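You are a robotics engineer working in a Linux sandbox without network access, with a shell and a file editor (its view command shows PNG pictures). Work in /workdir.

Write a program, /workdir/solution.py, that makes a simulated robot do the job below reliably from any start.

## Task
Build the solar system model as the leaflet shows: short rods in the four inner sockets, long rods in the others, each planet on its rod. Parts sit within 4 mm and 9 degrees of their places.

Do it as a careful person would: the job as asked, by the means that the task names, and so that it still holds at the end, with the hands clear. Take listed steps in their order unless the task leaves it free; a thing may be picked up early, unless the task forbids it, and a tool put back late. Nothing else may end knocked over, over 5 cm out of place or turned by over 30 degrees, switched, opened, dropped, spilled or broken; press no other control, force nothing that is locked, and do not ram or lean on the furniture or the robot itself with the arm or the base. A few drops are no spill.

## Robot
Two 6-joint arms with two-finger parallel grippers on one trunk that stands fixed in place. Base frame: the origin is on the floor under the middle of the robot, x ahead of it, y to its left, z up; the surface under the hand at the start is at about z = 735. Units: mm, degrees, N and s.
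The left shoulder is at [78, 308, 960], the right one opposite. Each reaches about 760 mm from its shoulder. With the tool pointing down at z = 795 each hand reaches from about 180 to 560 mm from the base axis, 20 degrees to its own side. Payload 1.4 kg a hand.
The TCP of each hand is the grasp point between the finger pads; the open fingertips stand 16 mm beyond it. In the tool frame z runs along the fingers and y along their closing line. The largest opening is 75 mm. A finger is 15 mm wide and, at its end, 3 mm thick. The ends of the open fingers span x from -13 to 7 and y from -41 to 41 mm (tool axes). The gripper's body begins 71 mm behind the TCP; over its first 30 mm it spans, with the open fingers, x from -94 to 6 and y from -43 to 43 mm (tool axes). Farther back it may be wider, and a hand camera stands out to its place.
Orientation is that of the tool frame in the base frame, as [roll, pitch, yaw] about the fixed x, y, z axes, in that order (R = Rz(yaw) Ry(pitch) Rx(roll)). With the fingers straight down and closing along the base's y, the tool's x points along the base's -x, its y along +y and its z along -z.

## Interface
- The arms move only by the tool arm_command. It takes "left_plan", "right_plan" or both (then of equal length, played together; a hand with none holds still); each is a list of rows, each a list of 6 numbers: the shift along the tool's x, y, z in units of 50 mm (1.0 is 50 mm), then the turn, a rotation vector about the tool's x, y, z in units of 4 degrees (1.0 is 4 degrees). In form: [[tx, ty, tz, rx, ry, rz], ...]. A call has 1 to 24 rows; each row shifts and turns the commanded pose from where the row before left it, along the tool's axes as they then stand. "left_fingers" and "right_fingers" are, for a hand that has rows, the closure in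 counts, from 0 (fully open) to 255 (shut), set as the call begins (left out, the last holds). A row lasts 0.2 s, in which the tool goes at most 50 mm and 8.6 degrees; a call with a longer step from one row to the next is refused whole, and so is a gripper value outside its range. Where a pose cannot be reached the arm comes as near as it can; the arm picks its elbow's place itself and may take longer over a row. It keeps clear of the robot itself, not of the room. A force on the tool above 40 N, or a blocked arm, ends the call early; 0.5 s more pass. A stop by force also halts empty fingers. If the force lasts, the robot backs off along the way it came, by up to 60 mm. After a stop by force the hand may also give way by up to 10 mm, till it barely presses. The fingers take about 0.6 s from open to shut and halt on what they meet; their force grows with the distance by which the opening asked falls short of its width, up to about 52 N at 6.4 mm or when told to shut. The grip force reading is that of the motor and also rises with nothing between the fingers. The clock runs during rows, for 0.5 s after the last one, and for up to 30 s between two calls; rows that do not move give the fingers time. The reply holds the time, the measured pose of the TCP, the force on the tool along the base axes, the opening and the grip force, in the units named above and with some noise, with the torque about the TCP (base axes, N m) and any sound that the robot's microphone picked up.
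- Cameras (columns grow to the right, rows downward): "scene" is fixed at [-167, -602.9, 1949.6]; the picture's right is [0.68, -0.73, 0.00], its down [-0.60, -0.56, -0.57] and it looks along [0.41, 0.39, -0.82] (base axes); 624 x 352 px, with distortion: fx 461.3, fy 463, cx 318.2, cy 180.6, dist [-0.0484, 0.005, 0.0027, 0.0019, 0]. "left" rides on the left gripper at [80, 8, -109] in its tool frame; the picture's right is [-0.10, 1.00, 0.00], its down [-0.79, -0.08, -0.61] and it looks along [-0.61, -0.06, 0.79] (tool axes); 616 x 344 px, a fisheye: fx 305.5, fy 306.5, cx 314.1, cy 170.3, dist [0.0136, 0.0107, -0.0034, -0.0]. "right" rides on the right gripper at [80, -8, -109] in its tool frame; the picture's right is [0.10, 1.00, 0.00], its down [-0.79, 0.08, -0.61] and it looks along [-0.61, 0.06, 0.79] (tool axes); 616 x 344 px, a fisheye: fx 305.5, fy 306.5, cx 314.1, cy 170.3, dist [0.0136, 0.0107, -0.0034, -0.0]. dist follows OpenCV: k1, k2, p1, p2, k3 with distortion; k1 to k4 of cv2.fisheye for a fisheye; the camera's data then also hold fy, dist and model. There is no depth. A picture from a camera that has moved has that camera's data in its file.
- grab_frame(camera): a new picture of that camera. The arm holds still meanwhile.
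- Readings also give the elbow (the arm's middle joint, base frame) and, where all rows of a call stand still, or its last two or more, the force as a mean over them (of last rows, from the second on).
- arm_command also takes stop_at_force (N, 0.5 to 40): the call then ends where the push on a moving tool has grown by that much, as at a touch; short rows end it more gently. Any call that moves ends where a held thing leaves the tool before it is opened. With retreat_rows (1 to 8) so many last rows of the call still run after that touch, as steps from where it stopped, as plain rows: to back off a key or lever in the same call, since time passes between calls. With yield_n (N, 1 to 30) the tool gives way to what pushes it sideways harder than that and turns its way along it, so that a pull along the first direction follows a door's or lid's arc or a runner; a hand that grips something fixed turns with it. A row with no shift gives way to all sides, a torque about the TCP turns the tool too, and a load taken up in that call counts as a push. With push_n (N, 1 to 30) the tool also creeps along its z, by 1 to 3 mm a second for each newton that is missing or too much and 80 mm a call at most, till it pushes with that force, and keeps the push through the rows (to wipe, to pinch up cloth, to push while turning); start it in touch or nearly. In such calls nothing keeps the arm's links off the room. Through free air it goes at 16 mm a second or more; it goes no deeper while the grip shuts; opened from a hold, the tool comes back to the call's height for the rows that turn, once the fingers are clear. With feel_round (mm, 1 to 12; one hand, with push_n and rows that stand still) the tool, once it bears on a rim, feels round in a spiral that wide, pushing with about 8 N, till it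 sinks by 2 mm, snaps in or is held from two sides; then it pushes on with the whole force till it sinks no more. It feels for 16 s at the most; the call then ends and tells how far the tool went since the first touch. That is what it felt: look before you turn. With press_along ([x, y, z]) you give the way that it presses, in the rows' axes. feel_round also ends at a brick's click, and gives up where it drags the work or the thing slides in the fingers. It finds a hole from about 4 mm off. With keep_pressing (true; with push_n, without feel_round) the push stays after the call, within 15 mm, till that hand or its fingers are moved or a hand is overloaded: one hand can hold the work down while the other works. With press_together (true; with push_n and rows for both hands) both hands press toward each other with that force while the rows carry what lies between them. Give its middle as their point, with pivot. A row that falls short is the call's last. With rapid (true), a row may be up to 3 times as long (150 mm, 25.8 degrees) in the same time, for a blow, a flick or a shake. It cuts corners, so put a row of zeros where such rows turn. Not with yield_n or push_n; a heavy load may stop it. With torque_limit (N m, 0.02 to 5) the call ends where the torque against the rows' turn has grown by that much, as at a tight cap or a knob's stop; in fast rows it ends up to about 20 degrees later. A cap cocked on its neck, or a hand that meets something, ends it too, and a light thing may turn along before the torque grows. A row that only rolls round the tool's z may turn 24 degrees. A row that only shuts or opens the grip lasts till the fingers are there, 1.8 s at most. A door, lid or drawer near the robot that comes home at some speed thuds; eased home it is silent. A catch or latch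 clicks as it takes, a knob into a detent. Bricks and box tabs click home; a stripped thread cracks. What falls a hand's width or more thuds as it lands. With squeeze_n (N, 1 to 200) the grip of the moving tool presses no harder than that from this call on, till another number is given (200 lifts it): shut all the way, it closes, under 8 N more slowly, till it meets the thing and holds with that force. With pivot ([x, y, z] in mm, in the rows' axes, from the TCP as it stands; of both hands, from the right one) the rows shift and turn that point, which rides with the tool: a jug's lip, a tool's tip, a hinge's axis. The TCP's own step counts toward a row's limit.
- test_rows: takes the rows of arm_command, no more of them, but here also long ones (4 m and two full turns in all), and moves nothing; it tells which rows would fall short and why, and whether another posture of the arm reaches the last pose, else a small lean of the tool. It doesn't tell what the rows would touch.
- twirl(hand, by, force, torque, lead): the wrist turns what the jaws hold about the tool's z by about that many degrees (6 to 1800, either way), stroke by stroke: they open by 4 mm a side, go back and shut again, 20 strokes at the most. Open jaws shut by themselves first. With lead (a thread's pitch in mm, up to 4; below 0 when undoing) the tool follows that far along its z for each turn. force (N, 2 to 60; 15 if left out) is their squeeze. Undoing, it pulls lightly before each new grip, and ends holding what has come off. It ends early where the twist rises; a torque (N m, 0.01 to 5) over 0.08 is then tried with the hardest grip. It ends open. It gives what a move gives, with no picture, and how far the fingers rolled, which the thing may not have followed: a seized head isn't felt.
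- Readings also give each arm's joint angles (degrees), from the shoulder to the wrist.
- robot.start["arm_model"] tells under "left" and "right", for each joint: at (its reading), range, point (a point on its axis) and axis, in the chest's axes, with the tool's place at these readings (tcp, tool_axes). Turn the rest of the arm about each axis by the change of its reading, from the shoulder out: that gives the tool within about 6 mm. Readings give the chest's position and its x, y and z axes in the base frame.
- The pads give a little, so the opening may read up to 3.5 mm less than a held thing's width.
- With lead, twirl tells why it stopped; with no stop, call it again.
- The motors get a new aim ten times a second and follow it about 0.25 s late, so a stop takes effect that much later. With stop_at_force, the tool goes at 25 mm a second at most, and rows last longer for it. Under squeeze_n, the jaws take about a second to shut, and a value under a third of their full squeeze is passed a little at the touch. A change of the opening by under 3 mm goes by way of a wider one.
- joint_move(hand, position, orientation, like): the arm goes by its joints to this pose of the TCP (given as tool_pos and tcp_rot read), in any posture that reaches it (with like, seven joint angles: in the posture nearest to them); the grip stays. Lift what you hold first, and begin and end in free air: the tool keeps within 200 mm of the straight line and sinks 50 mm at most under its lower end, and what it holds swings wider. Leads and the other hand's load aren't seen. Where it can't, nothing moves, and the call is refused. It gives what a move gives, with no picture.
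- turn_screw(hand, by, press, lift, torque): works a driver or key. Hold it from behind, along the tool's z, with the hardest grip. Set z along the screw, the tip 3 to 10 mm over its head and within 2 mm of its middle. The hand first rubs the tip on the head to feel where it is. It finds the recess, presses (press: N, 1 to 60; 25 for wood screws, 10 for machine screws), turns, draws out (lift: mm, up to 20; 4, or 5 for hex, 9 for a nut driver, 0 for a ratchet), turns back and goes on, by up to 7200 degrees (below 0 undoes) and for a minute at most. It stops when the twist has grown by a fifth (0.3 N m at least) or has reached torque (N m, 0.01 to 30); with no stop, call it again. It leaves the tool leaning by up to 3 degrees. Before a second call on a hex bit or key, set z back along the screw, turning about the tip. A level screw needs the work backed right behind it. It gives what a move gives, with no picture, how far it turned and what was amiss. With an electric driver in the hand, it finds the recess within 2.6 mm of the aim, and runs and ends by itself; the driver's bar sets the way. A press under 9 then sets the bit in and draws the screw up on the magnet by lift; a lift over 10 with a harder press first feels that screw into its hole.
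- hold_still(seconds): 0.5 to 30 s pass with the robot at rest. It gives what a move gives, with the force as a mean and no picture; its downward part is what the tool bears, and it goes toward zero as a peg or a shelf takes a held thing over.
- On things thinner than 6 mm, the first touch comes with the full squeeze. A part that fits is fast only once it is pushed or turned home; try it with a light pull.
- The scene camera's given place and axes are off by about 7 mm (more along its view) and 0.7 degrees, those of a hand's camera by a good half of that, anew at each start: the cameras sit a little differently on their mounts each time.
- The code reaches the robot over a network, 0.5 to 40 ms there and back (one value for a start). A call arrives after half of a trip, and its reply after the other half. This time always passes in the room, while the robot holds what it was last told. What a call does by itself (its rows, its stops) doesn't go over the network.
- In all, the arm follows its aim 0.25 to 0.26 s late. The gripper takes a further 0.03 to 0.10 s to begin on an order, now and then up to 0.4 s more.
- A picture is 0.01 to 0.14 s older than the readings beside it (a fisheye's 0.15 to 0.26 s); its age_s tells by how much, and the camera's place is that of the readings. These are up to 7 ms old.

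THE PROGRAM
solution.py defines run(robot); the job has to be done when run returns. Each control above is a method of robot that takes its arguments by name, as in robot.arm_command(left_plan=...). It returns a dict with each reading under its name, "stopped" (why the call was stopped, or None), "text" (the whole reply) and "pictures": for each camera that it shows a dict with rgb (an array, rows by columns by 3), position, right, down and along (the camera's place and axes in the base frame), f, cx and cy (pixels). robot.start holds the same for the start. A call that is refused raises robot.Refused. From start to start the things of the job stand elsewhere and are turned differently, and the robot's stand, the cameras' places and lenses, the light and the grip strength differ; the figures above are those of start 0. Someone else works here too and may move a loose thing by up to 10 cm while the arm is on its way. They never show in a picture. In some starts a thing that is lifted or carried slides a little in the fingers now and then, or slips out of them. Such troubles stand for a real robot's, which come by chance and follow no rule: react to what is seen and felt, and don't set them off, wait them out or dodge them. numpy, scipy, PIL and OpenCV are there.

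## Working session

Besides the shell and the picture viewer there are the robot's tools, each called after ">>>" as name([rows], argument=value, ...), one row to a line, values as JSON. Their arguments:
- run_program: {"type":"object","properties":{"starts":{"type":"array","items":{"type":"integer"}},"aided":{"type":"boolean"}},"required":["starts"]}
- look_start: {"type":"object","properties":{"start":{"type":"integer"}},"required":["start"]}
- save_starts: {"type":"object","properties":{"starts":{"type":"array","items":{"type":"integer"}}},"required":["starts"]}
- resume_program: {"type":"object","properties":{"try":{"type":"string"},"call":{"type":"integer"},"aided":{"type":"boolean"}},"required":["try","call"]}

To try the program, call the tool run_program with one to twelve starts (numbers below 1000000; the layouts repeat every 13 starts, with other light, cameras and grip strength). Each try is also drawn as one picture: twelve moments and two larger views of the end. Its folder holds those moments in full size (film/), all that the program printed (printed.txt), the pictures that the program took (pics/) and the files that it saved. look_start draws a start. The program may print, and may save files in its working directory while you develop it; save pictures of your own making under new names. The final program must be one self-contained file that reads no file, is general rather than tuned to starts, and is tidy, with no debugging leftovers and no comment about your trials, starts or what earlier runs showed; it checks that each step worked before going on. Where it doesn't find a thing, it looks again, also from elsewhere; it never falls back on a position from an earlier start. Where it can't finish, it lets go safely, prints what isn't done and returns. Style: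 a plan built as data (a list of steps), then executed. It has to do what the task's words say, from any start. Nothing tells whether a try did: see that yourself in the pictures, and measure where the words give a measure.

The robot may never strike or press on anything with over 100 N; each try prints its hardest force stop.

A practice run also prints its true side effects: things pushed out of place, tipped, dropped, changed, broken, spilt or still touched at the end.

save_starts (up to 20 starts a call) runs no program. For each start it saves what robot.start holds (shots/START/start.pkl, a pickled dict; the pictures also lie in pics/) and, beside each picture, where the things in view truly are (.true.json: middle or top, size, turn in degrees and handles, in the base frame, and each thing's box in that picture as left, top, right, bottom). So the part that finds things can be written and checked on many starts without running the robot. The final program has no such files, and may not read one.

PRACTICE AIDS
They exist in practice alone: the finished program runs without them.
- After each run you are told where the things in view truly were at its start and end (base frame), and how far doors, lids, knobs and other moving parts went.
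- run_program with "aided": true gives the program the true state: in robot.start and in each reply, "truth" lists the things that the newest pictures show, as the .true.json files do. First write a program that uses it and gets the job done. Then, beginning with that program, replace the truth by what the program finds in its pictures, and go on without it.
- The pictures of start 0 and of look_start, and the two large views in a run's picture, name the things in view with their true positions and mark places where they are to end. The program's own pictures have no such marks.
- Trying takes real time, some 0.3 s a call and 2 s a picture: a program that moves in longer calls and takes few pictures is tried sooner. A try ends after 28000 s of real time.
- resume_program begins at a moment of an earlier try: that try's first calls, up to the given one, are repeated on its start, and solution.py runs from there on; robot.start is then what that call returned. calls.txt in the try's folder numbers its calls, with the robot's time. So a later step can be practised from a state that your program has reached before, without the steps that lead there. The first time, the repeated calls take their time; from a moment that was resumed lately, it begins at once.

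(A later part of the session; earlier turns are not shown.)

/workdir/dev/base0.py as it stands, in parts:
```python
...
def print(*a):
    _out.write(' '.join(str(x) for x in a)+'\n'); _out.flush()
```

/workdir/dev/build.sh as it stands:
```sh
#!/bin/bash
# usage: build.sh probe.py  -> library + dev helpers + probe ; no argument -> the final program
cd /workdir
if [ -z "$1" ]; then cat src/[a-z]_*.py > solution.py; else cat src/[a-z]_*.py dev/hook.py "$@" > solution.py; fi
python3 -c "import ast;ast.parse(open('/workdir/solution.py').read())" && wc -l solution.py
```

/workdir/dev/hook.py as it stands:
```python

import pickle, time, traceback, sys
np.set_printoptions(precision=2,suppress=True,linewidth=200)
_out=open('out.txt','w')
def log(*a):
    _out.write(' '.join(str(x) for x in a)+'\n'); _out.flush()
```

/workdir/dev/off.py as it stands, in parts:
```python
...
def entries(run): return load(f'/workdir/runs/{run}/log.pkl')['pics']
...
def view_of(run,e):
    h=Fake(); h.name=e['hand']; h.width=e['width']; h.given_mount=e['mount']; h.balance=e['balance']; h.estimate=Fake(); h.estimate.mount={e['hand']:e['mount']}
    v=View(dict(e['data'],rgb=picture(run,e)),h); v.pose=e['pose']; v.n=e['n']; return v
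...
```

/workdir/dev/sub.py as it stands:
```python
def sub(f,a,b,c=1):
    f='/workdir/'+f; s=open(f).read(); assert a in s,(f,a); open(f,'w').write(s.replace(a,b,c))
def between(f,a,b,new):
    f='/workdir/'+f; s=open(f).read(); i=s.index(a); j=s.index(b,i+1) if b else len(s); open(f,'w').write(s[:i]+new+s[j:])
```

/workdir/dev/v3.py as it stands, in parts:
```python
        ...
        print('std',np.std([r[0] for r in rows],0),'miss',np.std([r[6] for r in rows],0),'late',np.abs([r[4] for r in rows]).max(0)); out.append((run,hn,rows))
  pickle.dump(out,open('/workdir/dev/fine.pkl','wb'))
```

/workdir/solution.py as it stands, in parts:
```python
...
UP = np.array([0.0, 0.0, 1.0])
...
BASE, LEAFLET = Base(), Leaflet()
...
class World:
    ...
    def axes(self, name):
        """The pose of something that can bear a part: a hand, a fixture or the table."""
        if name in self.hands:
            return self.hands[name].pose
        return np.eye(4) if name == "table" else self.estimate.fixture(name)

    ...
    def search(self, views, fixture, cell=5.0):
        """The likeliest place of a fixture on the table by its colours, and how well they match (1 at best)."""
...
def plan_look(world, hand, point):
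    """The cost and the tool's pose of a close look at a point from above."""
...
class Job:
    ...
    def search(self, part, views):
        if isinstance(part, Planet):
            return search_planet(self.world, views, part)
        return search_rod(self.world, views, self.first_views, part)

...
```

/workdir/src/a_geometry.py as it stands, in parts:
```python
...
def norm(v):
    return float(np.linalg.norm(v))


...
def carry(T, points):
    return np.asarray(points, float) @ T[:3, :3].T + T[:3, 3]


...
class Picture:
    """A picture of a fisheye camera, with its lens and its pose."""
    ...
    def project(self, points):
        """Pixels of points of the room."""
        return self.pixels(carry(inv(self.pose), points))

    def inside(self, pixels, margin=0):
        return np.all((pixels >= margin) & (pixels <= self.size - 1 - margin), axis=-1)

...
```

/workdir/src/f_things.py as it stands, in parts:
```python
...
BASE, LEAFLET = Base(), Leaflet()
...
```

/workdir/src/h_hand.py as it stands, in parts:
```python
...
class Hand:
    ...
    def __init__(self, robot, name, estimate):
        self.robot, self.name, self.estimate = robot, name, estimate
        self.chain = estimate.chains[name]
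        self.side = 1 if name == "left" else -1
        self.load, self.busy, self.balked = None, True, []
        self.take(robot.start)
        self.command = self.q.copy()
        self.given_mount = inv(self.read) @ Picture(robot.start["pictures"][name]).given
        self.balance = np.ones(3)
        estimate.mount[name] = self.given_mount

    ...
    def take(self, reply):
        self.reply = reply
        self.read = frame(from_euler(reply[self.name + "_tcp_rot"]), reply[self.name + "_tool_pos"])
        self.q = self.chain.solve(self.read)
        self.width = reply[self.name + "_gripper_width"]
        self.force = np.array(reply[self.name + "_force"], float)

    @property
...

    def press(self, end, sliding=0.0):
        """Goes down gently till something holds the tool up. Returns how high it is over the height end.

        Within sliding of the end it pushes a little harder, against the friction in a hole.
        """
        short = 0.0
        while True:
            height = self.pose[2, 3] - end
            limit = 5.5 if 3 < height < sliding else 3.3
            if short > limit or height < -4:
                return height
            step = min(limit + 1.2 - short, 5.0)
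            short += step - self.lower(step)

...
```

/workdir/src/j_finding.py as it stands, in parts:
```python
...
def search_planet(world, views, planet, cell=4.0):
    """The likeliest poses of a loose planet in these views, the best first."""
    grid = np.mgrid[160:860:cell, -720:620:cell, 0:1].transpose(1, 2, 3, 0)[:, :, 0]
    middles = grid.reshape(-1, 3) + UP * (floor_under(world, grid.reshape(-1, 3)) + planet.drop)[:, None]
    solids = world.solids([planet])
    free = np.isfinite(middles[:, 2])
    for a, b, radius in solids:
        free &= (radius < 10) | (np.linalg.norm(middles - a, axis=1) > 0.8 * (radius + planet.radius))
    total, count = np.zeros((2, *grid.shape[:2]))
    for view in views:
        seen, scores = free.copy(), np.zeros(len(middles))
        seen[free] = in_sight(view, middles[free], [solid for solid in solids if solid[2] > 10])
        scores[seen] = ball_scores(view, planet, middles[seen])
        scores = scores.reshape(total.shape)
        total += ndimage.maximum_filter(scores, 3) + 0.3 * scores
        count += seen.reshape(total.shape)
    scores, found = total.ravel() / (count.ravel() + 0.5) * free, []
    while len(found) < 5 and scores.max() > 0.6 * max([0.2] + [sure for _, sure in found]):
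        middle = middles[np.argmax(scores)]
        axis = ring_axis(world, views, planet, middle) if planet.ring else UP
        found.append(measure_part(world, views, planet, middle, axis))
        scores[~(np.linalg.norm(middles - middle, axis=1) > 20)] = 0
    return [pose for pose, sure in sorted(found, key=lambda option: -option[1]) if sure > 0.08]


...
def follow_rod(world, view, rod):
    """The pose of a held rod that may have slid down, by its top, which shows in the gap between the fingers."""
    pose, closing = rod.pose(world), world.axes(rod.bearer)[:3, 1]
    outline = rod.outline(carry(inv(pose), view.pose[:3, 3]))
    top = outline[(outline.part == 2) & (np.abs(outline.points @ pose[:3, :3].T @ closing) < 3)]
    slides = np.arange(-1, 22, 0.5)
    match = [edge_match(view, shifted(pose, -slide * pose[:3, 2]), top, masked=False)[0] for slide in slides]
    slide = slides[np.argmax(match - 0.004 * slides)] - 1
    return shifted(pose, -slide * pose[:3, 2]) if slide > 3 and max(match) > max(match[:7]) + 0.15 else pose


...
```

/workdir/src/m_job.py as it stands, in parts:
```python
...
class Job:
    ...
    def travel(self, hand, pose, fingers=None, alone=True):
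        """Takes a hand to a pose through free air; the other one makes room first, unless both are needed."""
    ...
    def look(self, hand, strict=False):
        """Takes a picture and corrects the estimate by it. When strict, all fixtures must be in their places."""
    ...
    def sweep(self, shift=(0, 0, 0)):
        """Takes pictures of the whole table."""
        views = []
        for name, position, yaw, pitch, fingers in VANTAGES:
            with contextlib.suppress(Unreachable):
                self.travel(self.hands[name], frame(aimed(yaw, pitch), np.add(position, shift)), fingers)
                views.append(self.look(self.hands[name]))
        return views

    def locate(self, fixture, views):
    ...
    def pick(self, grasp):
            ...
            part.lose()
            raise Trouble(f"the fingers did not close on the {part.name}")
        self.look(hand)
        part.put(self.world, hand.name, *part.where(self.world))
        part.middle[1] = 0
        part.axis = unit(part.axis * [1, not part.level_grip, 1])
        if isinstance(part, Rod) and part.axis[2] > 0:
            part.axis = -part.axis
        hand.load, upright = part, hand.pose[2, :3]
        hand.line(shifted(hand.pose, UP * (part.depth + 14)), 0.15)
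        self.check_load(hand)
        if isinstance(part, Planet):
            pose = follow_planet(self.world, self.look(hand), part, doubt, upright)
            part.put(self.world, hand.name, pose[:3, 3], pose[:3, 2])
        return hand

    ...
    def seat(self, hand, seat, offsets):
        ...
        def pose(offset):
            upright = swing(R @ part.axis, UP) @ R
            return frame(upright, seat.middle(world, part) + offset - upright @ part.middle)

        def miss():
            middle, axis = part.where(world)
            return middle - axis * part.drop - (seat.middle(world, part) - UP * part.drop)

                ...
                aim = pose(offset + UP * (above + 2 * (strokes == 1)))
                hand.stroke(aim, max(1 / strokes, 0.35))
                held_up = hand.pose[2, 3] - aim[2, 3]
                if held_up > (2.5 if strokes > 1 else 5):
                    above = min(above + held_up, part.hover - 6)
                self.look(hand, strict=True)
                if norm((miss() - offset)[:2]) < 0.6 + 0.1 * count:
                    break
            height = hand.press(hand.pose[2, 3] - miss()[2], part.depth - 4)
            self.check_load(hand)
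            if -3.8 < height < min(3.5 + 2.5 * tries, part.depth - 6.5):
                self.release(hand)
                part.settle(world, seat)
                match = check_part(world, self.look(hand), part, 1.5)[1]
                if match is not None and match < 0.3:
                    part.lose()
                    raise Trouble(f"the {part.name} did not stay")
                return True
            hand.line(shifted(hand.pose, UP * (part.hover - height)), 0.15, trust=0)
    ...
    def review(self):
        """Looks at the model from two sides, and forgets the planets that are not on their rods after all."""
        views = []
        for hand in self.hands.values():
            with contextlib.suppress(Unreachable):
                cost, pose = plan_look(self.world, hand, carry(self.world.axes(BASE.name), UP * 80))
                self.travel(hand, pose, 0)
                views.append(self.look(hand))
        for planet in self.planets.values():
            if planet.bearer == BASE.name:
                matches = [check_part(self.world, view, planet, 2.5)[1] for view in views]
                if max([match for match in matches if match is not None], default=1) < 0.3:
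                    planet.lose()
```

View /workdir/v/a.png

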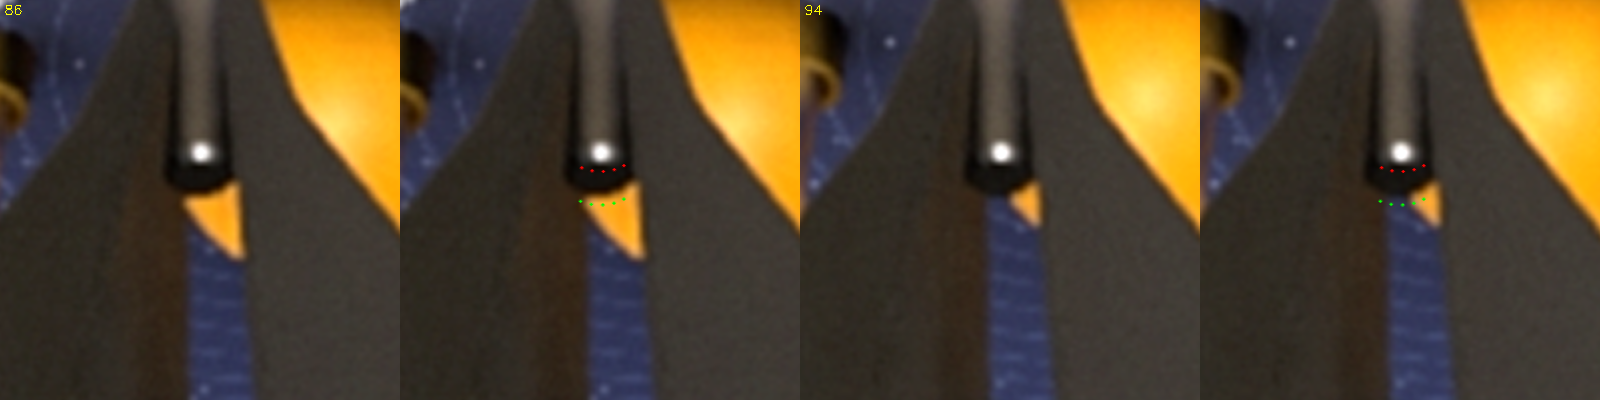

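```bash
cd /workdir; cat > /tmp/e.py <<'E'
import sys; sys.path.insert(0,'/workdir/dev')
from sub import *
sub('src/j_finding.py','if slide > 3 and max(match) > max(match[:7]) + 0.15 else pose','if slide > 4.5 and max(match) > max(match[:9]) + 0.15 else pose')
f='src/h_hand.py'
sub(f,'self.load, self.busy, self.balked = None, True, []','self.load, self.first_hold, self.busy, self.balked = None, None, True, []')
sub(f,'def press(self, end, sliding=0.0):','def press(self, end, sliding=0.0, beyond=4.0):')
sub(f,'''        Within sliding of the end it pushes a little harder, against the friction in a hole.
''','''        Within sliding of the end it pushes a little harder, against the friction in a hole. It gives up so far beyond.
''')
sub(f,'height < -4:','height < -beyond:')
f='src/m_job.py'
sub(f,'hand.load, upright = part, hand.pose[2, :3]','hand.load, hand.first_hold, upright = part, part.middle, hand.pose[2, :3]')
sub(f,'''            height = hand.press(hand.pose[2, 3] - miss()[2], part.depth - 4)
''','''            beyond = 4 + norm(part.middle - hand.first_hold)
            height = hand.press(hand.pose[2, 3] - miss()[2], part.depth - 4, beyond)
''')
sub(f,'if -3.8 < height < min(','if 0.2 - beyond < height < min(')
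E
python3 /tmp/e.py; awk 'length>120{print FILENAME": "FNR}' src/*; cd dev; for r in 028_start105 028_start118 028_start107 028_start111; do echo $r; grep -E "=====.*on its rod|INSPECT|release at|PICK" ../runs/$r/out.txt | grep -v " rod [lr]" | sed 's/  */ /g;s/\[ /[/g;s/ \]/]/g' | awk '/=====/{printf "\n%s:",$4} /PICK/{printf " P%s%s",substr($5,1,1),$7} /INSPECT/{printf " I%s",$4} /release/{printf " >%s",$NF}' | grep -E ">.*>"; done
```

```text
028_start105
Mercury: Pr0.9 >1 Pl1.0 >0
Earth: Pr0.8 >0 Pl0.8 >0
Mars: Pl1.2 I154 >137 Pl12.9 I19 >60 Pr1.2 I12 >6 Pl1.5 >0
Jupiter: Pr0.1 >0 Pl0.6 >1
Saturn: Pr1.2 >0 Pl1.9 >1
Uranus: Pr0.6 >1 Pl0.7 >0
028_start118
Mercury: Pr0.9 >0 Pl1.0 >0
Earth: Pr0.8 >0 Pl0.8 >0
Mars: Pl1.2 I159 >133 Pl13.0 I21 >109 Pl8.0 I12 >52 Pr1.2 I21 >16 Pl1.5 >1
Jupiter: Pr0.1 >1 Pl0.6 >1
Saturn: Pr1.3 >1 Pl2.0 >1
Uranus: Pr0.6 >0 Pl0.7 >0
028_start107
Earth: Pr1.7 >7 Pl0.8 >0
Jupiter: Pr0.1 >0 Pl0.6 >1
Saturn: Pr0.3 I0 >1 Pl1.3 >1
Uranus: Pr0.6 >0 Pl0.7 I47 >34 Pl1.0 I17 >3 Pl0.4 >0
Neptune: Pr3.0 I130 >115 Pr3.9 I16 >36 Pl1.2 I21 >11 Pl1.0 >1
028_start111
Earth: Pr1.3 I158 >92 Pl6.0 I3 >14 Pl0.5 >0
Jupiter: Pr0.4 >0 Pl0.7 I81 >46 Pr0.8 I5 >1 Pl0.6 >1
```

```bash
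cd /workdir/dev; cat > x7.py <<'E'
from off import *
best=None
for run in ('028_start110','028_start123','028_start111'):
    E=entries(run); T=E[-1]['fixtures']['leaflet']
    for e in E[:8]:
        v=view_of(run,e)
        if e['tag']!='sweep': continue
        job=None
    for e in E[8:]:
        if 'leaflet' not in e['fixtures']: continue
        T=e['fixtures']['leaflet']; P=Picture(dict(e['data'],rgb=np.zeros((344,616,3)))); P.pose=e['pose']
        u,w=np.meshgrid(np.linspace(1,-1,30),np.linspace(1,0,20)); pts=carry(T,LEAFLET.FOOT+w[...,None]*LEAFLET.RISE+u[...,None]*[0,LEAFLET.HALF,0])
        px=P.project(pts); s=P.inside(px).mean()*cv2.contourArea(cv2.convexHull(np.float32(np.clip(px,0,[616,344]).reshape(-1,2))))
        if best is None or s>best[0]: best=(s,run,e)
s,run,e=best; print(s,run,e['n']); v=view_of(run,e); T=e['fixtures']['leaflet']
u,w=np.meshgrid(np.linspace(1,-1,1000),np.linspace(1,0,710)); pts=carry(T,LEAFLET.FOOT+w[...,None]*LEAFLET.RISE+u[...,None]*[0,LEAFLET.HALF,0])
cv2.imwrite('/workdir/v/a.png',np.clip(cv2.remap(v.rgb,np.float32(v.project(pts)),None,cv2.INTER_CUBIC)[...,::-1],0,255).astype('uint8'))
E
python3 x7.py; ls /workdir/v | head -30
```

```text
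78378.4700975965 028_start110 294
a.png
all_left.png
all_right.png
all_scene.png
b.png
m.png
```

View /workdir/v/a.png

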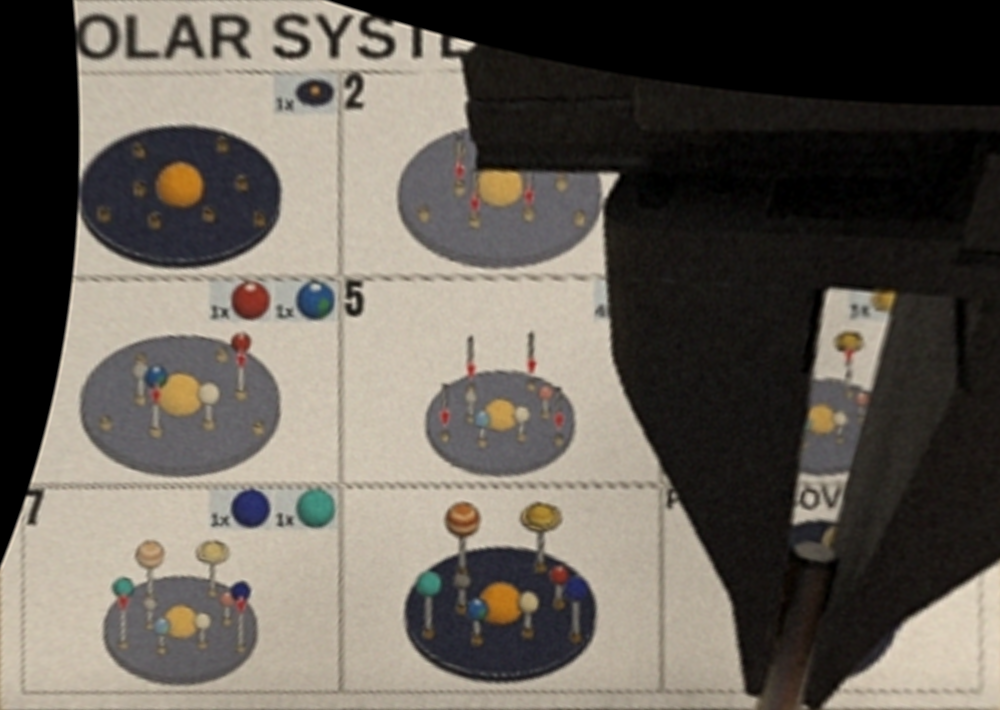

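```bash
cd /workdir; dev/build.sh; cat > dev/lint.py <<'E'
import ast,collections,re,builtins,symtable
src=open('/workdir/solution.py').read(); tree=ast.parse(src)
uses=collections.Counter(); defs=[]
for n in ast.walk(tree):
    if isinstance(n,ast.Name): 
        if isinstance(n.ctx,ast.Load): uses[n.id]+=1
    elif isinstance(n,ast.Attribute):
        if isinstance(n.ctx,ast.Load): uses[n.attr]+=1
        else: defs.append((n.attr,n.lineno))
    elif isinstance(n,(ast.FunctionDef,ast.ClassDef)): defs.append((n.name,n.lineno))
    elif isinstance(n,ast.Constant) and isinstance(n.value,str): uses[n.value]+=1
for scope in [tree]+[n for n in tree.body if isinstance(n,ast.ClassDef)]:
    for st in scope.body:
        if isinstance(st,ast.Assign): defs+=[(t.id,t.lineno) for x in st.targets for t in ast.walk(x) if isinstance(t,ast.Name)]
print('unused:',[(d,l) for d,l in defs if not uses[d] and not d.startswith('__')])
for f in ast.walk(tree):
    if isinstance(f,ast.FunctionDef):
        loads={n.id for n in ast.walk(f) if isinstance(n,ast.Name) and isinstance(n.ctx,ast.Load)}
        un={n.id for n in ast.walk(f) if isinstance(n,ast.Name) and isinstance(n.ctx,ast.Store)}|{a.arg for a in f.args.args}
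        un-=loads|{'_','self'}
        if un: print(f.name,f.lineno,un)
top={d for d,_ in defs}|set(dir(builtins))|{'np','cv2','math','itertools','collections','contextlib','ndimage'}
def walk(t):
    for s in t.get_symbols():
        if s.is_global() and s.is_referenced() and s.get_name() not in top: print('undefined',s.get_name(),t.get_name())
    for c in t.get_children(): walk(c)
walk(symtable.symtable(src,'s','exec'))
print('long',[i+1 for i,l in enumerate(src.splitlines()) if len(l)>120])
print([l for l in src.splitlines() if re.search(r'truth|open\(|pickle|trial|debug|layout|TODO|print\(',l)])
E
python3 dev/lint.py; grep -n "#" solution.py | grep -v -- "----" | cut -c1-140
```

```text
2396 solution.py
unused: [('run', 2379), ('force', 980)]
search_planet 1444 {'b'}
outline 777 {'eye'}
held_middle 1218 {'axis'}
review 2348 {'cost'}
undefined xy top
undefined yaw top
undefined pitch top
undefined tilt top
undefined around top
long []
['                print(f"{step}: {trouble}")', '        print(f"Stopped: {trouble}")', '    print("Not done: " + "; ".join(undone) if undone else "The model is built.")']
927:# A reckoning that breaks down on a poor picture is met like any other trouble.
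1590:# The tool's orientations with a level closing line, and directions all round.
1594:# For ever tighter places: how much wider than a part the fingers open, the margin they keep, and the extra cost.
```

```bash
cd /workdir; cat > /tmp/e.py <<'E'
import sys; sys.path.insert(0,'/workdir/dev')
from sub import *
sub('src/h_hand.py','''        self.force = np.array(reply[self.name + "_force"], float)
''','')
sub('dev/spy.py','h.force','h.reply[h.name+"_force"]',9)
sub('src/m_job.py','''            with contextlib.suppress(Unreachable):
                cost, pose = plan_look(self.world, hand, carry(self.world.axes(BASE.name), UP * 80))
                self.travel(hand, pose, 0)
                views.append(self.look(hand))
''','''            cost, pose = plan_look(self.world, hand, carry(self.world.axes(BASE.name), UP * 80))
            if np.isfinite(cost):
                with contextlib.suppress(Unreachable):
                    self.travel(hand, pose, 0)
                    views.append(self.look(hand))
''')
sub('src/j_finding.py','for a, b, radius in solids:\n        free &=','for a, _, radius in solids:\n        free &=')
E
python3 /tmp/e.py; dev/build.sh; python3 dev/lint.py | head -5; rm -rf src_bak5; cp -r src src_bak5; ls runs/028_start104 runs/028_start104/film; df -h /workdir | tail -1; md5sum solution.py
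```

```text
2396 solution.py
unused: [('run', 2379)]
outline 777 {'eye'}
held_middle 1217 {'axis'}
undefined xy top
undefined yaw top
runs/028_start104:
calls.txt
film
film.png
log.pkl
out.txt
pics
printed.txt
solution.py

runs/028_start104/film:
00_0s.png
01_53s.png
02_90s.png
03_132s.png
04_192s.png
05_273s.png
06_341s.png
07_476s.png
08_655s.png
09_812s.png
10_955s.png
11_1063s.png
/dev/vda        252G  7.7G   74G  10% /
fbd5bba8781951979a069d9b88d096b2  solution.py
```

>>> run_program(starts=[1300,1301,1302,1303,1304,1305,1306,1307,1308,1309,1310,1311])

```text
start 1300: the program ran to its end; ended at 994 s after 542 calls; force stops 0; side effects: none; picture: runs/029_start1300/film.png
truly, at the start (base frame, mm): solar system base middle [468.0, -73.0, 766.0], turned -87.0 degrees; short rod middle [363.0, 181.0, 773.0], turned -86.0 degrees; small grey planet middle [384.0, -384.0, 754.0], turned -58.0 degrees; short rod middle [367.0, 121.0, 773.0], turned -86.0 degrees; cream planet middle [481.0, -335.0, 766.0], turned -94.0 degrees; short rod middle [422.0, 185.0, 773.0], turned -86.0 degrees; blue and green planet middle [297.0, -435.0, 758.0], turned -39.0 degrees; short rod middle [427.0, 125.0, 773.0], turned -86.0 degrees; red planet middle [335.0, -355.0, 756.0], turned 4.0 degrees; long rod middle [482.0, 189.0, 790.0], turned -86.0 degrees; striped orange planet middle [598.0, -189.0, 760.0], turned -19.0 degrees; long rod middle [487.0, 129.0, 790.0], turned -86.0 degrees; ringed yellow planet middle [486.0, -444.0, 762.0], turned 90.0 degrees; long rod middle [542.0, 194.0, 790.0], turned -86.0 degrees; teal planet middle [282.0, -241.0, 753.0], turned 5.0 degrees; long rod middle [546.0, 134.0, 790.0], turned -86.0 degrees
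truly, at the end (base frame, mm): solar system base middle [468.0, -73.0, 766.0], turned -87.0 degrees; short rod middle [450.0, -20.0, 783.0], turned -106.0 degrees; small grey planet middle [450.0, -20.0, 813.0], turned 7.0 degrees; short rod middle [430.0, -127.0, 783.0], turned -112.0 degrees; cream planet middle [430.0, -127.0, 817.0], turned -59.0 degrees; short rod middle [393.0, -61.0, 783.0], turned -130.0 degrees; blue and green planet middle [393.0, -61.0, 817.0], turned -24.0 degrees; short rod middle [504.0, -151.0, 783.0], turned -120.0 degrees; red planet middle [504.0, -151.0, 815.0], turned 64.0 degrees; long rod middle [384.0, 11.0, 800.0], turned -116.0 degrees; striped orange planet middle [526.0, 4.0, 861.0], turned 97.0 degrees; long rod middle [572.0, -101.0, 800.0], turned -106.0 degrees; ringed yellow planet middle [572.0, -101.0, 856.0], turned 130.0 degrees; long rod middle [441.0, -197.0, 800.0], turned -141.0 degrees; teal planet middle [384.0, 11.0, 855.0], turned -1.0 degrees; long rod middle [526.0, 4.0, 800.0], turned -96.0 degrees
The model is built.

start 1301: the program ran to its end; ended at 1519 s after 788 calls; force stops 0; side effects: none; picture: runs/029_start1301/film.png
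truly, at the start (base frame, mm): solar system base middle [501.0, 130.0, 766.0], turned -94.0 degrees; short rod middle [422.0, 392.0, 773.0], turned -92.0 degrees; small grey planet middle [364.0, -242.0, 754.0], turned 11.0 degrees; short rod middle [420.0, 332.0, 773.0], turned -92.0 degrees; cream planet middle [678.0, -149.0, 750.0], turned 117.0 degrees; short rod middle [482.0, 390.0, 773.0], turned -92.0 degrees; blue and green planet middle [345.0, -194.0, 758.0], turned -71.0 degrees; short rod middle [480.0, 330.0, 773.0], turned -92.0 degrees; red planet middle [372.0, -45.0, 747.0], turned -19.0 degrees; long rod middle [542.0, 389.0, 790.0], turned -92.0 degrees; striped orange planet middle [572.0, -113.0, 768.0], turned 31.0 degrees; long rod middle [540.0, 329.0, 790.0], turned -92.0 degrees; ringed yellow planet middle [631.0, -284.0, 754.0], turned 77.0 degrees; long rod middle [602.0, 387.0, 790.0], turned -92.0 degrees; teal planet middle [411.0, -180.0, 761.0], turned -112.0 degrees; long rod middle [600.0, 327.0, 790.0], turned -92.0 degrees
truly, at the end (base frame, mm): solar system base middle [501.0, 130.0, 766.0], turned -94.0 degrees; short rod middle [491.0, 185.0, 783.0], turned -122.0 degrees; small grey planet middle [491.0, 185.0, 813.0], turned 165.0 degrees; short rod middle [457.0, 80.0, 783.0], turned -121.0 degrees; cream planet middle [457.0, 80.0, 817.0], turned 152.0 degrees; short rod middle [528.0, 48.0, 783.0], turned -130.0 degrees; blue and green planet middle [428.0, 151.0, 817.0], turned 34.0 degrees; short rod middle [428.0, 150.0, 783.0], turned -116.0 degrees; red planet middle [528.0, 48.0, 815.0], turned -170.0 degrees; long rod middle [569.0, 199.0, 800.0], turned -112.0 degrees; striped orange planet middle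 [568.0, 199.0, 861.0], turned 38.0 degrees; long rod middle [429.0, 223.0, 800.0], turned -108.0 degrees; ringed yellow planet middle [602.0, 89.0, 856.0], turned 91.0 degrees; long rod middle [460.0, 9.0, 800.0], turned -137.0 degrees; teal planet middle [429.0, 223.0, 855.0], turned -125.0 degrees; long rod middle [601.0, 89.0, 800.0], turned -115.0 degrees
Uranus on its rod: the Uranus is not where it was
The model is built.

start 1302: the program ran to its end; ended at 1055 s after 582 calls; force stops 0; side effects: none; picture: runs/029_start1302/film.png
truly, at the start (base frame, mm): solar system base middle [464.0, 70.0, 766.0], turned -95.0 degrees; short rod middle [372.0, 348.0, 773.0], turned -97.0 degrees; small grey planet middle [343.0, -299.0, 754.0], turned 41.0 degrees; short rod middle [365.0, 288.0, 773.0], turned -97.0 degrees; cream planet middle [647.0, -233.0, 750.0], turned -51.0 degrees; short rod middle [432.0, 341.0, 773.0], turned -97.0 degrees; blue and green planet middle [361.0, -216.0, 758.0], turned 127.0 degrees; short rod middle [424.0, 281.0, 773.0], turned -97.0 degrees; red planet middle [323.0, -120.0, 748.0], turned -81.0 degrees; long rod middle [491.0, 333.0, 790.0], turned -97.0 degrees; striped orange planet middle [545.0, -146.0, 768.0], turned 75.0 degrees; long rod middle [484.0, 274.0, 790.0], turned -97.0 degrees; ringed yellow planet middle [535.0, -339.0, 754.0], turned 45.0 degrees; long rod middle [551.0, 326.0, 790.0], turned -97.0 degrees; teal planet middle [397.0, -155.0, 761.0], turned -151.0 degrees; long rod middle [544.0, 266.0, 790.0], turned -97.0 degrees
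truly, at the end (base frame, mm): solar system base middle [464.0, 70.0, 766.0], turned -95.0 degrees; short rod middle [454.0, 125.0, 783.0], turned -132.0 degrees; small grey planet middle [454.0, 125.0, 813.0], turned 116.0 degrees; short rod middle [419.0, 21.0, 783.0], turned -137.0 degrees; cream planet middle [419.0, 21.0, 817.0], turned -21.0 degrees; short rod middle [489.0, -12.0, 783.0], turned -142.0 degrees; blue and green planet middle [391.0, 92.0, 817.0], turned 168.0 degrees; short rod middle [391.0, 92.0, 783.0], turned -133.0 degrees; red planet middle [489.0, -12.0, 815.0], turned -131.0 degrees; long rod middle [564.0, 28.0, 800.0], turned -127.0 degrees; striped orange planet middle [532.0, 139.0, 861.0], turned -112.0 degrees; long rod middle [392.0, 164.0, 800.0], turned -109.0 degrees; ringed yellow planet middle [564.0, 28.0, 856.0], turned -3.0 degrees; long rod middle [532.0, 139.0, 800.0], turned -119.0 degrees; teal planet middle [392.0, 164.0, 855.0], turned -1.0 degrees; long rod middle [421.0, -50.0, 800.0], turned -138.0 degrees
Saturn on its rod: the fingers did not close on the Saturn
The model is built.

start 1303: the program ran to its end; ended at 1436 s after 743 calls; force stops 0; side effects: none; picture: runs/029_start1303/film.png
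truly, at the start (base frame, mm): solar system base middle [474.0, 104.0, 766.0], turned -90.0 degrees; short rod middle [362.0, 400.0, 773.0], turned -91.0 degrees; small grey planet middle [277.0, -1.0, 746.0], turned -135.0 degrees; short rod middle [360.0, 340.0, 773.0], turned -91.0 degrees; cream planet middle [537.0, -300.0, 750.0], turned -107.0 degrees; short rod middle [422.0, 398.0, 773.0], turned -91.0 degrees; blue and green planet middle [280.0, -170.0, 750.0], turned -171.0 degrees; short rod middle [420.0, 338.0, 773.0], turned -91.0 degrees; red planet middle [336.0, -181.0, 756.0], turned -148.0 degrees; long rod middle [482.0, 397.0, 790.0], turned -91.0 degrees; striped orange planet middle [628.0, -228.0, 760.0], turned -164.0 degrees; long rod middle [480.0, 337.0, 790.0], turned -91.0 degrees; ringed yellow planet middle [463.0, -107.0, 763.0], turned 12.0 degrees; long rod middle [542.0, 396.0, 790.0], turned -91.0 degrees; teal planet middle [376.0, -349.0, 753.0], turned 125.0 degrees; long rod middle [540.0, 336.0, 790.0], turned -91.0 degrees
truly, at the end (base frame, mm): solar system base middle [474.0, 104.0, 766.0], turned -90.0 degrees; short rod middle [459.0, 159.0, 783.0], turned -132.0 degrees; small grey planet middle [459.0, 159.0, 813.0], turned -94.0 degrees; short rod middle [433.0, 52.0, 783.0], turned -137.0 degrees; cream planet middle [433.0, 53.0, 817.0], turned -62.0 degrees; short rod middle [506.0, 24.0, 783.0], turned -142.0 degrees; blue and green planet middle [400.0, 121.0, 817.0], turned -46.0 degrees; short rod middle [400.0, 120.0, 783.0], turned -117.0 degrees; red planet middle [506.0, 24.0, 815.0], turned -118.0 degrees; long rod middle [576.0, 70.0, 800.0], turned -127.0 degrees; striped orange planet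 middle [536.0, 178.0, 861.0], turned -20.0 degrees; long rod middle [395.0, 193.0, 800.0], turned -117.0 degrees; ringed yellow planet middle [576.0, 70.0, 856.0], turned 74.0 degrees; long rod middle [536.0, 178.0, 800.0], turned -116.0 degrees; teal planet middle [395.0, 192.0, 855.0], turned 84.0 degrees; long rod middle [440.0, -18.0, 800.0], turned -131.0 degrees
The model is built.

start 1304: the program ran to its end; ended at 950 s after 529 calls; force stops 0; side effects: none; picture: runs/029_start1304/film.png
truly, at the start (base frame, mm): solar system base middle [496.0, 3.0, 766.0], turned -99.0 degrees; short rod middle [399.0, 288.0, 773.0], turned -90.0 degrees; small grey planet middle [464.0, -382.0, 746.0], turned -17.0 degrees; short rod middle [398.0, 228.0, 773.0], turned -90.0 degrees; cream planet middle [713.0, -221.0, 750.0], turned 120.0 degrees; short rod middle [459.0, 288.0, 773.0], turned -90.0 degrees; blue and green planet middle [351.0, -245.0, 758.0], turned -106.0 degrees; short rod middle [458.0, 228.0, 773.0], turned -90.0 degrees; red planet middle [365.0, -191.0, 756.0], turned -83.0 degrees; long rod middle [519.0, 287.0, 790.0], turned -90.0 degrees; striped orange planet middle [632.0, -372.0, 760.0], turned 149.0 degrees; long rod middle [518.0, 227.0, 790.0], turned -90.0 degrees; ringed yellow planet middle [525.0, -263.0, 762.0], turned -171.0 degrees; long rod middle [579.0, 287.0, 790.0], turned -90.0 degrees; teal planet middle [406.0, -391.0, 753.0], turned -76.0 degrees; long rod middle [578.0, 227.0, 790.0], turned -90.0 degrees
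truly, at the end (base frame, mm): solar system base middle [496.0, 3.0, 766.0], turned -99.0 degrees; short rod middle [515.0, -81.0, 783.0], turned -130.0 degrees; small grey planet middle [489.0, 58.0, 813.0], turned 33.0 degrees; short rod middle [424.0, 30.0, 783.0], turned -115.0 degrees; cream planet middle [448.0, -42.0, 817.0], turned -108.0 degrees; short rod middle [448.0, -42.0, 783.0], turned -134.0 degrees; blue and green planet middle [424.0, 30.0, 817.0], turned -72.0 degrees; short rod middle [489.0, 58.0, 783.0], turned -126.0 degrees; red planet middle [515.0, -81.0, 815.0], turned -118.0 degrees; long rod middle [592.0, -46.0, 800.0], turned -126.0 degrees; striped orange planet middle [568.0, 67.0, 861.0], turned -66.0 degrees; long rod middle [568.0, 67.0, 800.0], turned -106.0 degrees; ringed yellow planet middle [592.0, -45.0, 856.0], turned 174.0 degrees; long rod middle [431.0, 102.0, 800.0], turned -121.0 degrees; teal planet middle [431.0, 101.0, 855.0], turned 169.0 degrees; long rod middle [445.0, -113.0, 800.0], turned -126.0 degrees
The model is built.

start 1305: the program ran to its end; ended at 829 s after 461 calls; force stops 0; side effects: none; picture: runs/029_start1305/film.png
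truly, at the start (base frame, mm): solar system base middle [374.0, -17.0, 766.0], turned -91.0 degrees; short rod middle [301.0, 242.0, 773.0], turned -91.0 degrees; small grey planet middle [282.0, -437.0, 746.0], turned 73.0 degrees; short rod middle [301.0, 182.0, 773.0], turned -91.0 degrees; cream planet middle [415.0, -252.0, 758.0], turned -170.0 degrees; short rod middle [361.0, 241.0, 773.0], turned -91.0 degrees; blue and green planet middle [251.0, -348.0, 758.0], turned -19.0 degrees; short rod middle [361.0, 181.0, 773.0], turned -91.0 degrees; red planet middle [230.0, -257.0, 748.0], turned 142.0 degrees; long rod middle [421.0, 241.0, 790.0], turned -91.0 degrees; striped orange planet middle [509.0, -277.0, 776.0], turned -90.0 degrees; long rod middle [421.0, 181.0, 790.0], turned -91.0 degrees; ringed yellow planet middle [494.0, -445.0, 754.0], turned 169.0 degrees; long rod middle [481.0, 240.0, 790.0], turned -91.0 degrees; teal planet middle [337.0, -258.0, 761.0], turned 6.0 degrees; long rod middle [481.0, 180.0, 790.0], turned -91.0 degrees
truly, at the end (base frame, mm): solar system base middle [374.0, -17.0, 766.0], turned -91.0 degrees; short rod middle [361.0, 37.0, 783.0], turned -121.0 degrees; small grey planet middle [360.0, 38.0, 813.0], turned -92.0 degrees; short rod middle [332.0, -68.0, 783.0], turned -121.0 degrees; cream planet middle [332.0, -68.0, 817.0], turned -65.0 degrees; short rod middle [300.0, 1.0, 783.0], turned -141.0 degrees; blue and green planet middle [300.0, 1.0, 817.0], turned 81.0 degrees; short rod middle [404.0, -97.0, 783.0], turned -121.0 degrees; red planet middle [404.0, -97.0, 815.0], turned 113.0 degrees; long rod middle [438.0, 56.0, 800.0], turned -110.0 degrees; striped orange planet middle [438.0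, 56.0, 861.0], turned -45.0 degrees; long rod middle [297.0, 73.0, 800.0], turned -111.0 degrees; ringed yellow planet middle [476.0, -53.0, 856.0], turned -136.0 degrees; long rod middle [476.0, -53.0, 800.0], turned -120.0 degrees; teal planet middle [297.0, 73.0, 855.0], turned 22.0 degrees; long rod middle [338.0, -139.0, 800.0], turned -128.0 degrees
The model is built.

start 1306: the program ran to its end; ended at 946 s after 504 calls; force stops 0; side effects: none; picture: runs/029_start1306/film.png
truly, at the start (base frame, mm): solar system base middle [363.0, 22.0, 766.0], turned -91.0 degrees; short rod middle [254.0, 294.0, 773.0], turned -95.0 degrees; small grey planet middle [223.0, -379.0, 746.0], turned 52.0 degrees; short rod middle [249.0, 234.0, 773.0], turned -95.0 degrees; cream planet middle [385.0, -196.0, 758.0], turned -86.0 degrees; short rod middle [314.0, 289.0, 773.0], turned -95.0 degrees; blue and green planet middle [216.0, -293.0, 758.0], turned 140.0 degrees; short rod middle [309.0, 229.0, 773.0], turned -95.0 degrees; red planet middle [174.0, -238.0, 748.0], turned 161.0 degrees; long rod middle [373.0, 284.0, 790.0], turned -95.0 degrees; striped orange planet middle [512.0, -391.0, 760.0], turned 135.0 degrees; long rod middle [368.0, 224.0, 790.0], turned -95.0 degrees; ringed yellow planet middle [387.0, -389.0, 754.0], turned -65.0 degrees; long rod middle [433.0, 279.0, 790.0], turned -95.0 degrees; teal planet middle [259.0, -223.0, 761.0], turned 28.0 degrees; long rod middle [428.0, 219.0, 790.0], turned -95.0 degrees
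truly, at the end (base frame, mm): solar system base middle [363.0, 22.0, 766.0], turned -91.0 degrees; short rod middle [321.0, -30.0, 783.0], turned -155.0 degrees; small grey planet middle [349.0, 76.0, 813.0], turned 77.0 degrees; short rod middle [349.0, 76.0, 783.0], turned -110.0 degrees; cream planet middle [321.0, -30.0, 817.0], turned -100.0 degrees; short rod middle [394.0, -59.0, 783.0], turned -120.0 degrees; blue and green planet middle [288.0, 39.0, 817.0], turned -49.0 degrees; short rod middle [289.0, 39.0, 783.0], turned -74.0 degrees; red planet middle [394.0, -59.0, 815.0], turned 101.0 degrees; long rod middle [465.0, -13.0, 800.0], turned -130.0 degrees; striped orange planet middle [426.0, 95.0, 861.0], turned -170.0 degrees; long rod middle [328.0, -100.0, 800.0], turned -139.0 degrees; ringed yellow planet middle [465.0, -13.0, 856.0], turned 30.0 degrees; long rod middle [285.0, 110.0, 800.0], turned -136.0 degrees; teal planet middle [285.0, 110.0, 855.0], turned 168.0 degrees; long rod middle [426.0, 95.0, 800.0], turned -114.0 degrees
The model is built.

start 1307: the program ran to its end; ended at 1093 s after 592 calls; force stops 0; side effects: none; picture: runs/029_start1307/film.png
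truly, at the start (base frame, mm): solar system base middle [411.0, 51.0, 766.0], turned -91.0 degrees; short rod middle [319.0, 359.0, 773.0], turned -96.0 degrees; small grey planet middle [278.0, -353.0, 746.0], turned -32.0 degrees; short rod middle [313.0, 299.0, 773.0], turned -96.0 degrees; cream planet middle [560.0, -236.0, 750.0], turned -106.0 degrees; short rod middle [378.0, 353.0, 773.0], turned -96.0 degrees; blue and green planet middle [219.0, -297.0, 750.0], turned -176.0 degrees; short rod middle [372.0, 293.0, 773.0], turned -96.0 degrees; red planet middle [259.0, -175.0, 756.0], turned -55.0 degrees; long rod middle [438.0, 347.0, 790.0], turned -96.0 degrees; striped orange planet middle [472.0, -156.0, 768.0], turned 47.0 degrees; long rod middle [432.0, 287.0, 790.0], turned -96.0 degrees; ringed yellow planet middle [433.0, -263.0, 770.0], turned -90.0 degrees; long rod middle [498.0, 341.0, 790.0], turned -96.0 degrees; teal planet middle [338.0, -152.0, 761.0], turned -169.0 degrees; long rod middle [492.0, 281.0, 790.0], turned -96.0 degrees
truly, at the end (base frame, mm): solar system base middle [411.0, 51.0, 766.0], turned -91.0 degrees; short rod middle [370.0, 0.0, 783.0], turned -163.0 degrees; small grey planet middle [397.0, 105.0, 813.0], turned 78.0 degrees; short rod middle [397.0, 106.0, 783.0], turned -127.0 degrees; cream planet middle [370.0, 0.0, 817.0], turned -61.0 degrees; short rod middle [443.0, -29.0, 783.0], turned -136.0 degrees; blue and green planet middle [337.0, 68.0, 817.0], turned -58.0 degrees; short rod middle [337.0, 68.0, 783.0], turned -135.0 degrees; red planet middle [443.0, -29.0, 815.0], turned 71.0 degrees; long rod middle [513.0, 17.0, 800.0], turned -142.0 degrees; striped orange planet middle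 [474.0, 125.0, 861.0], turned 82.0 degrees; long rod middle [474.0, 125.0, 800.0], turned -121.0 degrees; ringed yellow planet middle [513.0, 17.0, 856.0], turned -61.0 degrees; long rod middle [377.0, -71.0, 800.0], turned -146.0 degrees; teal planet middle [333.0, 140.0, 855.0], turned -143.0 degrees; long rod middle [333.0, 140.0, 800.0], turned -126.0 degrees
The model is built.

start 1308: the program ran to its end; ended at 822 s after 453 calls; force stops 0; side effects: none; picture: runs/029_start1308/film.png
truly, at the start (base frame, mm): solar system base middle [406.0, 79.0, 766.0], turned -93.0 degrees; short rod middle [316.0, 342.0, 773.0], turned -89.0 degrees; small grey planet middle [309.0, -222.0, 754.0], turned 30.0 degrees; short rod middle [317.0, 282.0, 773.0], turned -89.0 degrees; cream planet middle [564.0, -257.0, 750.0], turned 72.0 degrees; short rod middle [376.0, 343.0, 773.0], turned -89.0 degrees; blue and green planet middle [258.0, -270.0, 758.0], turned 107.0 degrees; short rod middle [377.0, 283.0, 773.0], turned -89.0 degrees; red planet middle [232.0, -333.0, 748.0], turned -59.0 degrees; long rod middle [436.0, 344.0, 790.0], turned -89.0 degrees; striped orange planet middle [541.0, -152.0, 768.0], turned -178.0 degrees; long rod middle [437.0, 284.0, 790.0], turned -89.0 degrees; ringed yellow planet middle [542.0, -334.0, 754.0], turned -6.0 degrees; long rod middle [496.0, 346.0, 790.0], turned -89.0 degrees; teal planet middle [250.0, -120.0, 753.0], turned 129.0 degrees; long rod middle [497.0, 286.0, 790.0], turned -89.0 degrees
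truly, at the end (base frame, mm): solar system base middle [406.0, 79.0, 766.0], turned -93.0 degrees; short rod middle [395.0, 134.0, 783.0], turned -124.0 degrees; small grey planet middle [395.0, 134.0, 813.0], turned 46.0 degrees; short rod middle [363.0, 29.0, 783.0], turned -129.0 degrees; cream planet middle [363.0, 30.0, 817.0], turned 122.0 degrees; short rod middle [434.0, -2.0, 783.0], turned -129.0 degrees; blue and green planet middle [333.0, 99.0, 817.0], turned -128.0 degrees; short rod middle [333.0, 99.0, 783.0], turned -123.0 degrees; red planet middle [434.0, -2.0, 815.0], turned 131.0 degrees; long rod middle [332.0, 171.0, 800.0], turned -124.0 degrees; striped orange planet middle [472.0, 150.0, 861.0], turned -148.0 degrees; long rod middle [507.0, 40.0, 800.0], turned -119.0 degrees; ringed yellow planet middle [507.0, 40.0, 856.0], turned 66.0 degrees; long rod middle [367.0, -41.0, 800.0], turned -149.0 degrees; teal planet middle [332.0, 171.0, 855.0], turned -176.0 degrees; long rod middle [472.0, 150.0, 800.0], turned -109.0 degrees
The model is built.

start 1309: the program ran to its end; ended at 798 s after 441 calls; force stops 0; side effects: none; picture: runs/029_start1309/film.png
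truly, at the start (base frame, mm): solar system base middle [412.0, 37.0, 766.0], turned -90.0 degrees; short rod middle [309.0, 353.0, 773.0], turned -95.0 degrees; small grey planet middle [233.0, -258.0, 746.0], turned -129.0 degrees; short rod middle [304.0, 294.0, 773.0], turned -95.0 degrees; cream planet middle [523.0, -282.0, 758.0], turned 26.0 degrees; short rod middle [369.0, 348.0, 773.0], turned -95.0 degrees; blue and green planet middle [260.0, -320.0, 750.0], turned 78.0 degrees; short rod middle [364.0, 288.0, 773.0], turned -95.0 degrees; red planet middle [258.0, -204.0, 756.0], turned 140.0 degrees; long rod middle [428.0, 343.0, 790.0], turned -95.0 degrees; striped orange planet middle [509.0, -177.0, 776.0], turned -90.0 degrees; long rod middle [423.0, 283.0, 790.0], turned -95.0 degrees; ringed yellow planet middle [525.0, -356.0, 754.0], turned 13.0 degrees; long rod middle [488.0, 338.0, 790.0], turned -95.0 degrees; teal planet middle [354.0, -146.0, 761.0], turned -2.0 degrees; long rod middle [483.0, 278.0, 790.0], turned -95.0 degrees
truly, at the end (base frame, mm): solar system base middle [412.0, 37.0, 766.0], turned -90.0 degrees; short rod middle [372.0, -15.0, 783.0], turned -150.0 degrees; small grey planet middle [397.0, 91.0, 813.0], turned 30.0 degrees; short rod middle [397.0, 91.0, 783.0], turned -131.0 degrees; cream planet middle [372.0, -15.0, 817.0], turned 165.0 degrees; short rod middle [445.0, -42.0, 783.0], turned -135.0 degrees; blue and green planet middle [338.0, 53.0, 817.0], turned -141.0 degrees; short rod middle [338.0, 52.0, 783.0], turned -141.0 degrees; red planet middle [445.0, -42.0, 815.0], turned 110.0 degrees; long rod middle [333.0, 124.0, 800.0], turned -139.0 degrees; striped orange planet middle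 [474.0, 112.0, 861.0], turned -56.0 degrees; long rod middle [474.0, 112.0, 800.0], turned -121.0 degrees; ringed yellow planet middle [515.0, 4.0, 856.0], turned 53.0 degrees; long rod middle [380.0, -86.0, 800.0], turned -145.0 degrees; teal planet middle [333.0, 124.0, 855.0], turned -121.0 degrees; long rod middle [515.0, 4.0, 800.0], turned -130.0 degrees
The model is built.

start 1310: the program ran to its end; ended at 822 s after 475 calls; force stops 0; side effects: none; picture: runs/029_start1310/film.png
truly, at the start (base frame, mm): solar system base middle [409.0, -24.0, 766.0], turned -91.0 degrees; short rod middle [309.0, 253.0, 773.0], turned -94.0 degrees; small grey planet middle [322.0, -444.0, 746.0], turned 78.0 degrees; short rod middle [304.0, 194.0, 773.0], turned -94.0 degrees; cream planet middle [408.0, -214.0, 750.0], turned 67.0 degrees; short rod middle [368.0, 249.0, 773.0], turned -94.0 degrees; blue and green planet middle [255.0, -317.0, 758.0], turned -113.0 degrees; short rod middle [364.0, 189.0, 773.0], turned -94.0 degrees; red planet middle [227.0, -237.0, 748.0], turned -147.0 degrees; long rod middle [428.0, 244.0, 790.0], turned -94.0 degrees; striped orange planet middle [526.0, -300.0, 768.0], turned -179.0 degrees; long rod middle [424.0, 184.0, 790.0], turned -94.0 degrees; ringed yellow planet middle [455.0, -459.0, 754.0], turned 167.0 degrees; long rod middle [488.0, 240.0, 790.0], turned -94.0 degrees; teal planet middle [352.0, -301.0, 761.0], turned -137.0 degrees; long rod middle [483.0, 180.0, 790.0], turned -94.0 degrees
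truly, at the end (base frame, mm): solar system base middle [409.0, -24.0, 766.0], turned -91.0 degrees; short rod middle [395.0, 30.0, 783.0], turned -124.0 degrees; small grey planet middle [395.0, 30.0, 813.0], turned 158.0 degrees; short rod middle [368.0, -76.0, 783.0], turned -139.0 degrees; cream planet middle [368.0, -76.0, 817.0], turned 12.0 degrees; short rod middle [334.0, -7.0, 783.0], turned -134.0 degrees; blue and green planet middle [334.0, -7.0, 817.0], turned -9.0 degrees; short rod middle [440.0, -104.0, 783.0], turned -125.0 degrees; red planet middle [440.0, -104.0, 815.0], turned -37.0 degrees; long rod middle [472.0, 50.0, 800.0], turned -114.0 degrees; striped orange planet middle [471.0, 50.0, 861.0], turned -120.0 degrees; long rod middle [331.0, 65.0, 800.0], turned -115.0 degrees; ringed yellow planet middle [511.0, -58.0, 856.0], turned -142.0 degrees; long rod middle [511.0, -58.0, 800.0], turned -124.0 degrees; teal planet middle [331.0, 65.0, 855.0], turned -32.0 degrees; long rod middle [374.0, -146.0, 800.0], turned -131.0 degrees
The model is built.

start 1311: the program ran to its end; ended at 848 s after 483 calls; force stops 0; side effects: none; picture: runs/029_start1311/film.png
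truly, at the start (base frame, mm): solar system base middle [459.0, 21.0, 766.0], turned -87.0 degrees; short rod middle [373.0, 286.0, 773.0], turned -95.0 degrees; small grey planet middle [377.0, -285.0, 754.0], turned -95.0 degrees; short rod middle [368.0, 226.0, 773.0], turned -95.0 degrees; cream planet middle [543.0, -392.0, 750.0], turned 31.0 degrees; short rod middle [433.0, 281.0, 773.0], turned -95.0 degrees; blue and green planet middle [360.0, -175.0, 750.0], turned 5.0 degrees; short rod middle [428.0, 221.0, 773.0], turned -95.0 degrees; red planet middle [297.0, -396.0, 748.0], turned -100.0 degrees; long rod middle [492.0, 276.0, 790.0], turned -95.0 degrees; striped orange planet middle [559.0, -227.0, 776.0], turned -90.0 degrees; long rod middle [488.0, 217.0, 790.0], turned -95.0 degrees; ringed yellow planet middle [480.0, -275.0, 762.0], turned 31.0 degrees; long rod middle [552.0, 272.0, 790.0], turned -95.0 degrees; teal planet middle [362.0, -394.0, 753.0], turned -57.0 degrees; long rod middle [547.0, 212.0, 790.0], turned -95.0 degrees
truly, at the end (base frame, mm): solar system base middle [459.0, 21.0, 766.0], turned -87.0 degrees; short rod middle [442.0, 74.0, 783.0], turned -127.0 degrees; small grey planet middle [442.0, 74.0, 813.0], turned -51.0 degrees; short rod middle [384.0, 33.0, 783.0], turned -125.0 degrees; cream planet middle [421.0, -33.0, 817.0], turned 76.0 degrees; short rod middle [495.0, -57.0, 783.0], turned -135.0 degrees; blue and green planet middle [384.0, 33.0, 817.0], turned -39.0 degrees; short rod middle [421.0, -34.0, 783.0], turned -129.0 degrees; red planet middle [495.0, -57.0, 815.0], turned -31.0 degrees; long rod middle [375.0, 104.0, 800.0], turned -125.0 degrees; striped orange planet middle [517.0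, 98.0, 861.0], turned 33.0 degrees; long rod middle [563.0, -8.0, 800.0], turned -114.0 degrees; ringed yellow planet middle [563.0, -7.0, 856.0], turned 101.0 degrees; long rod middle [432.0, -104.0, 800.0], turned -141.0 degrees; teal planet middle [375.0, 104.0, 855.0], turned 169.0 degrees; long rod middle [517.0, 98.0, 800.0], turned -109.0 degrees
The model is built.
```

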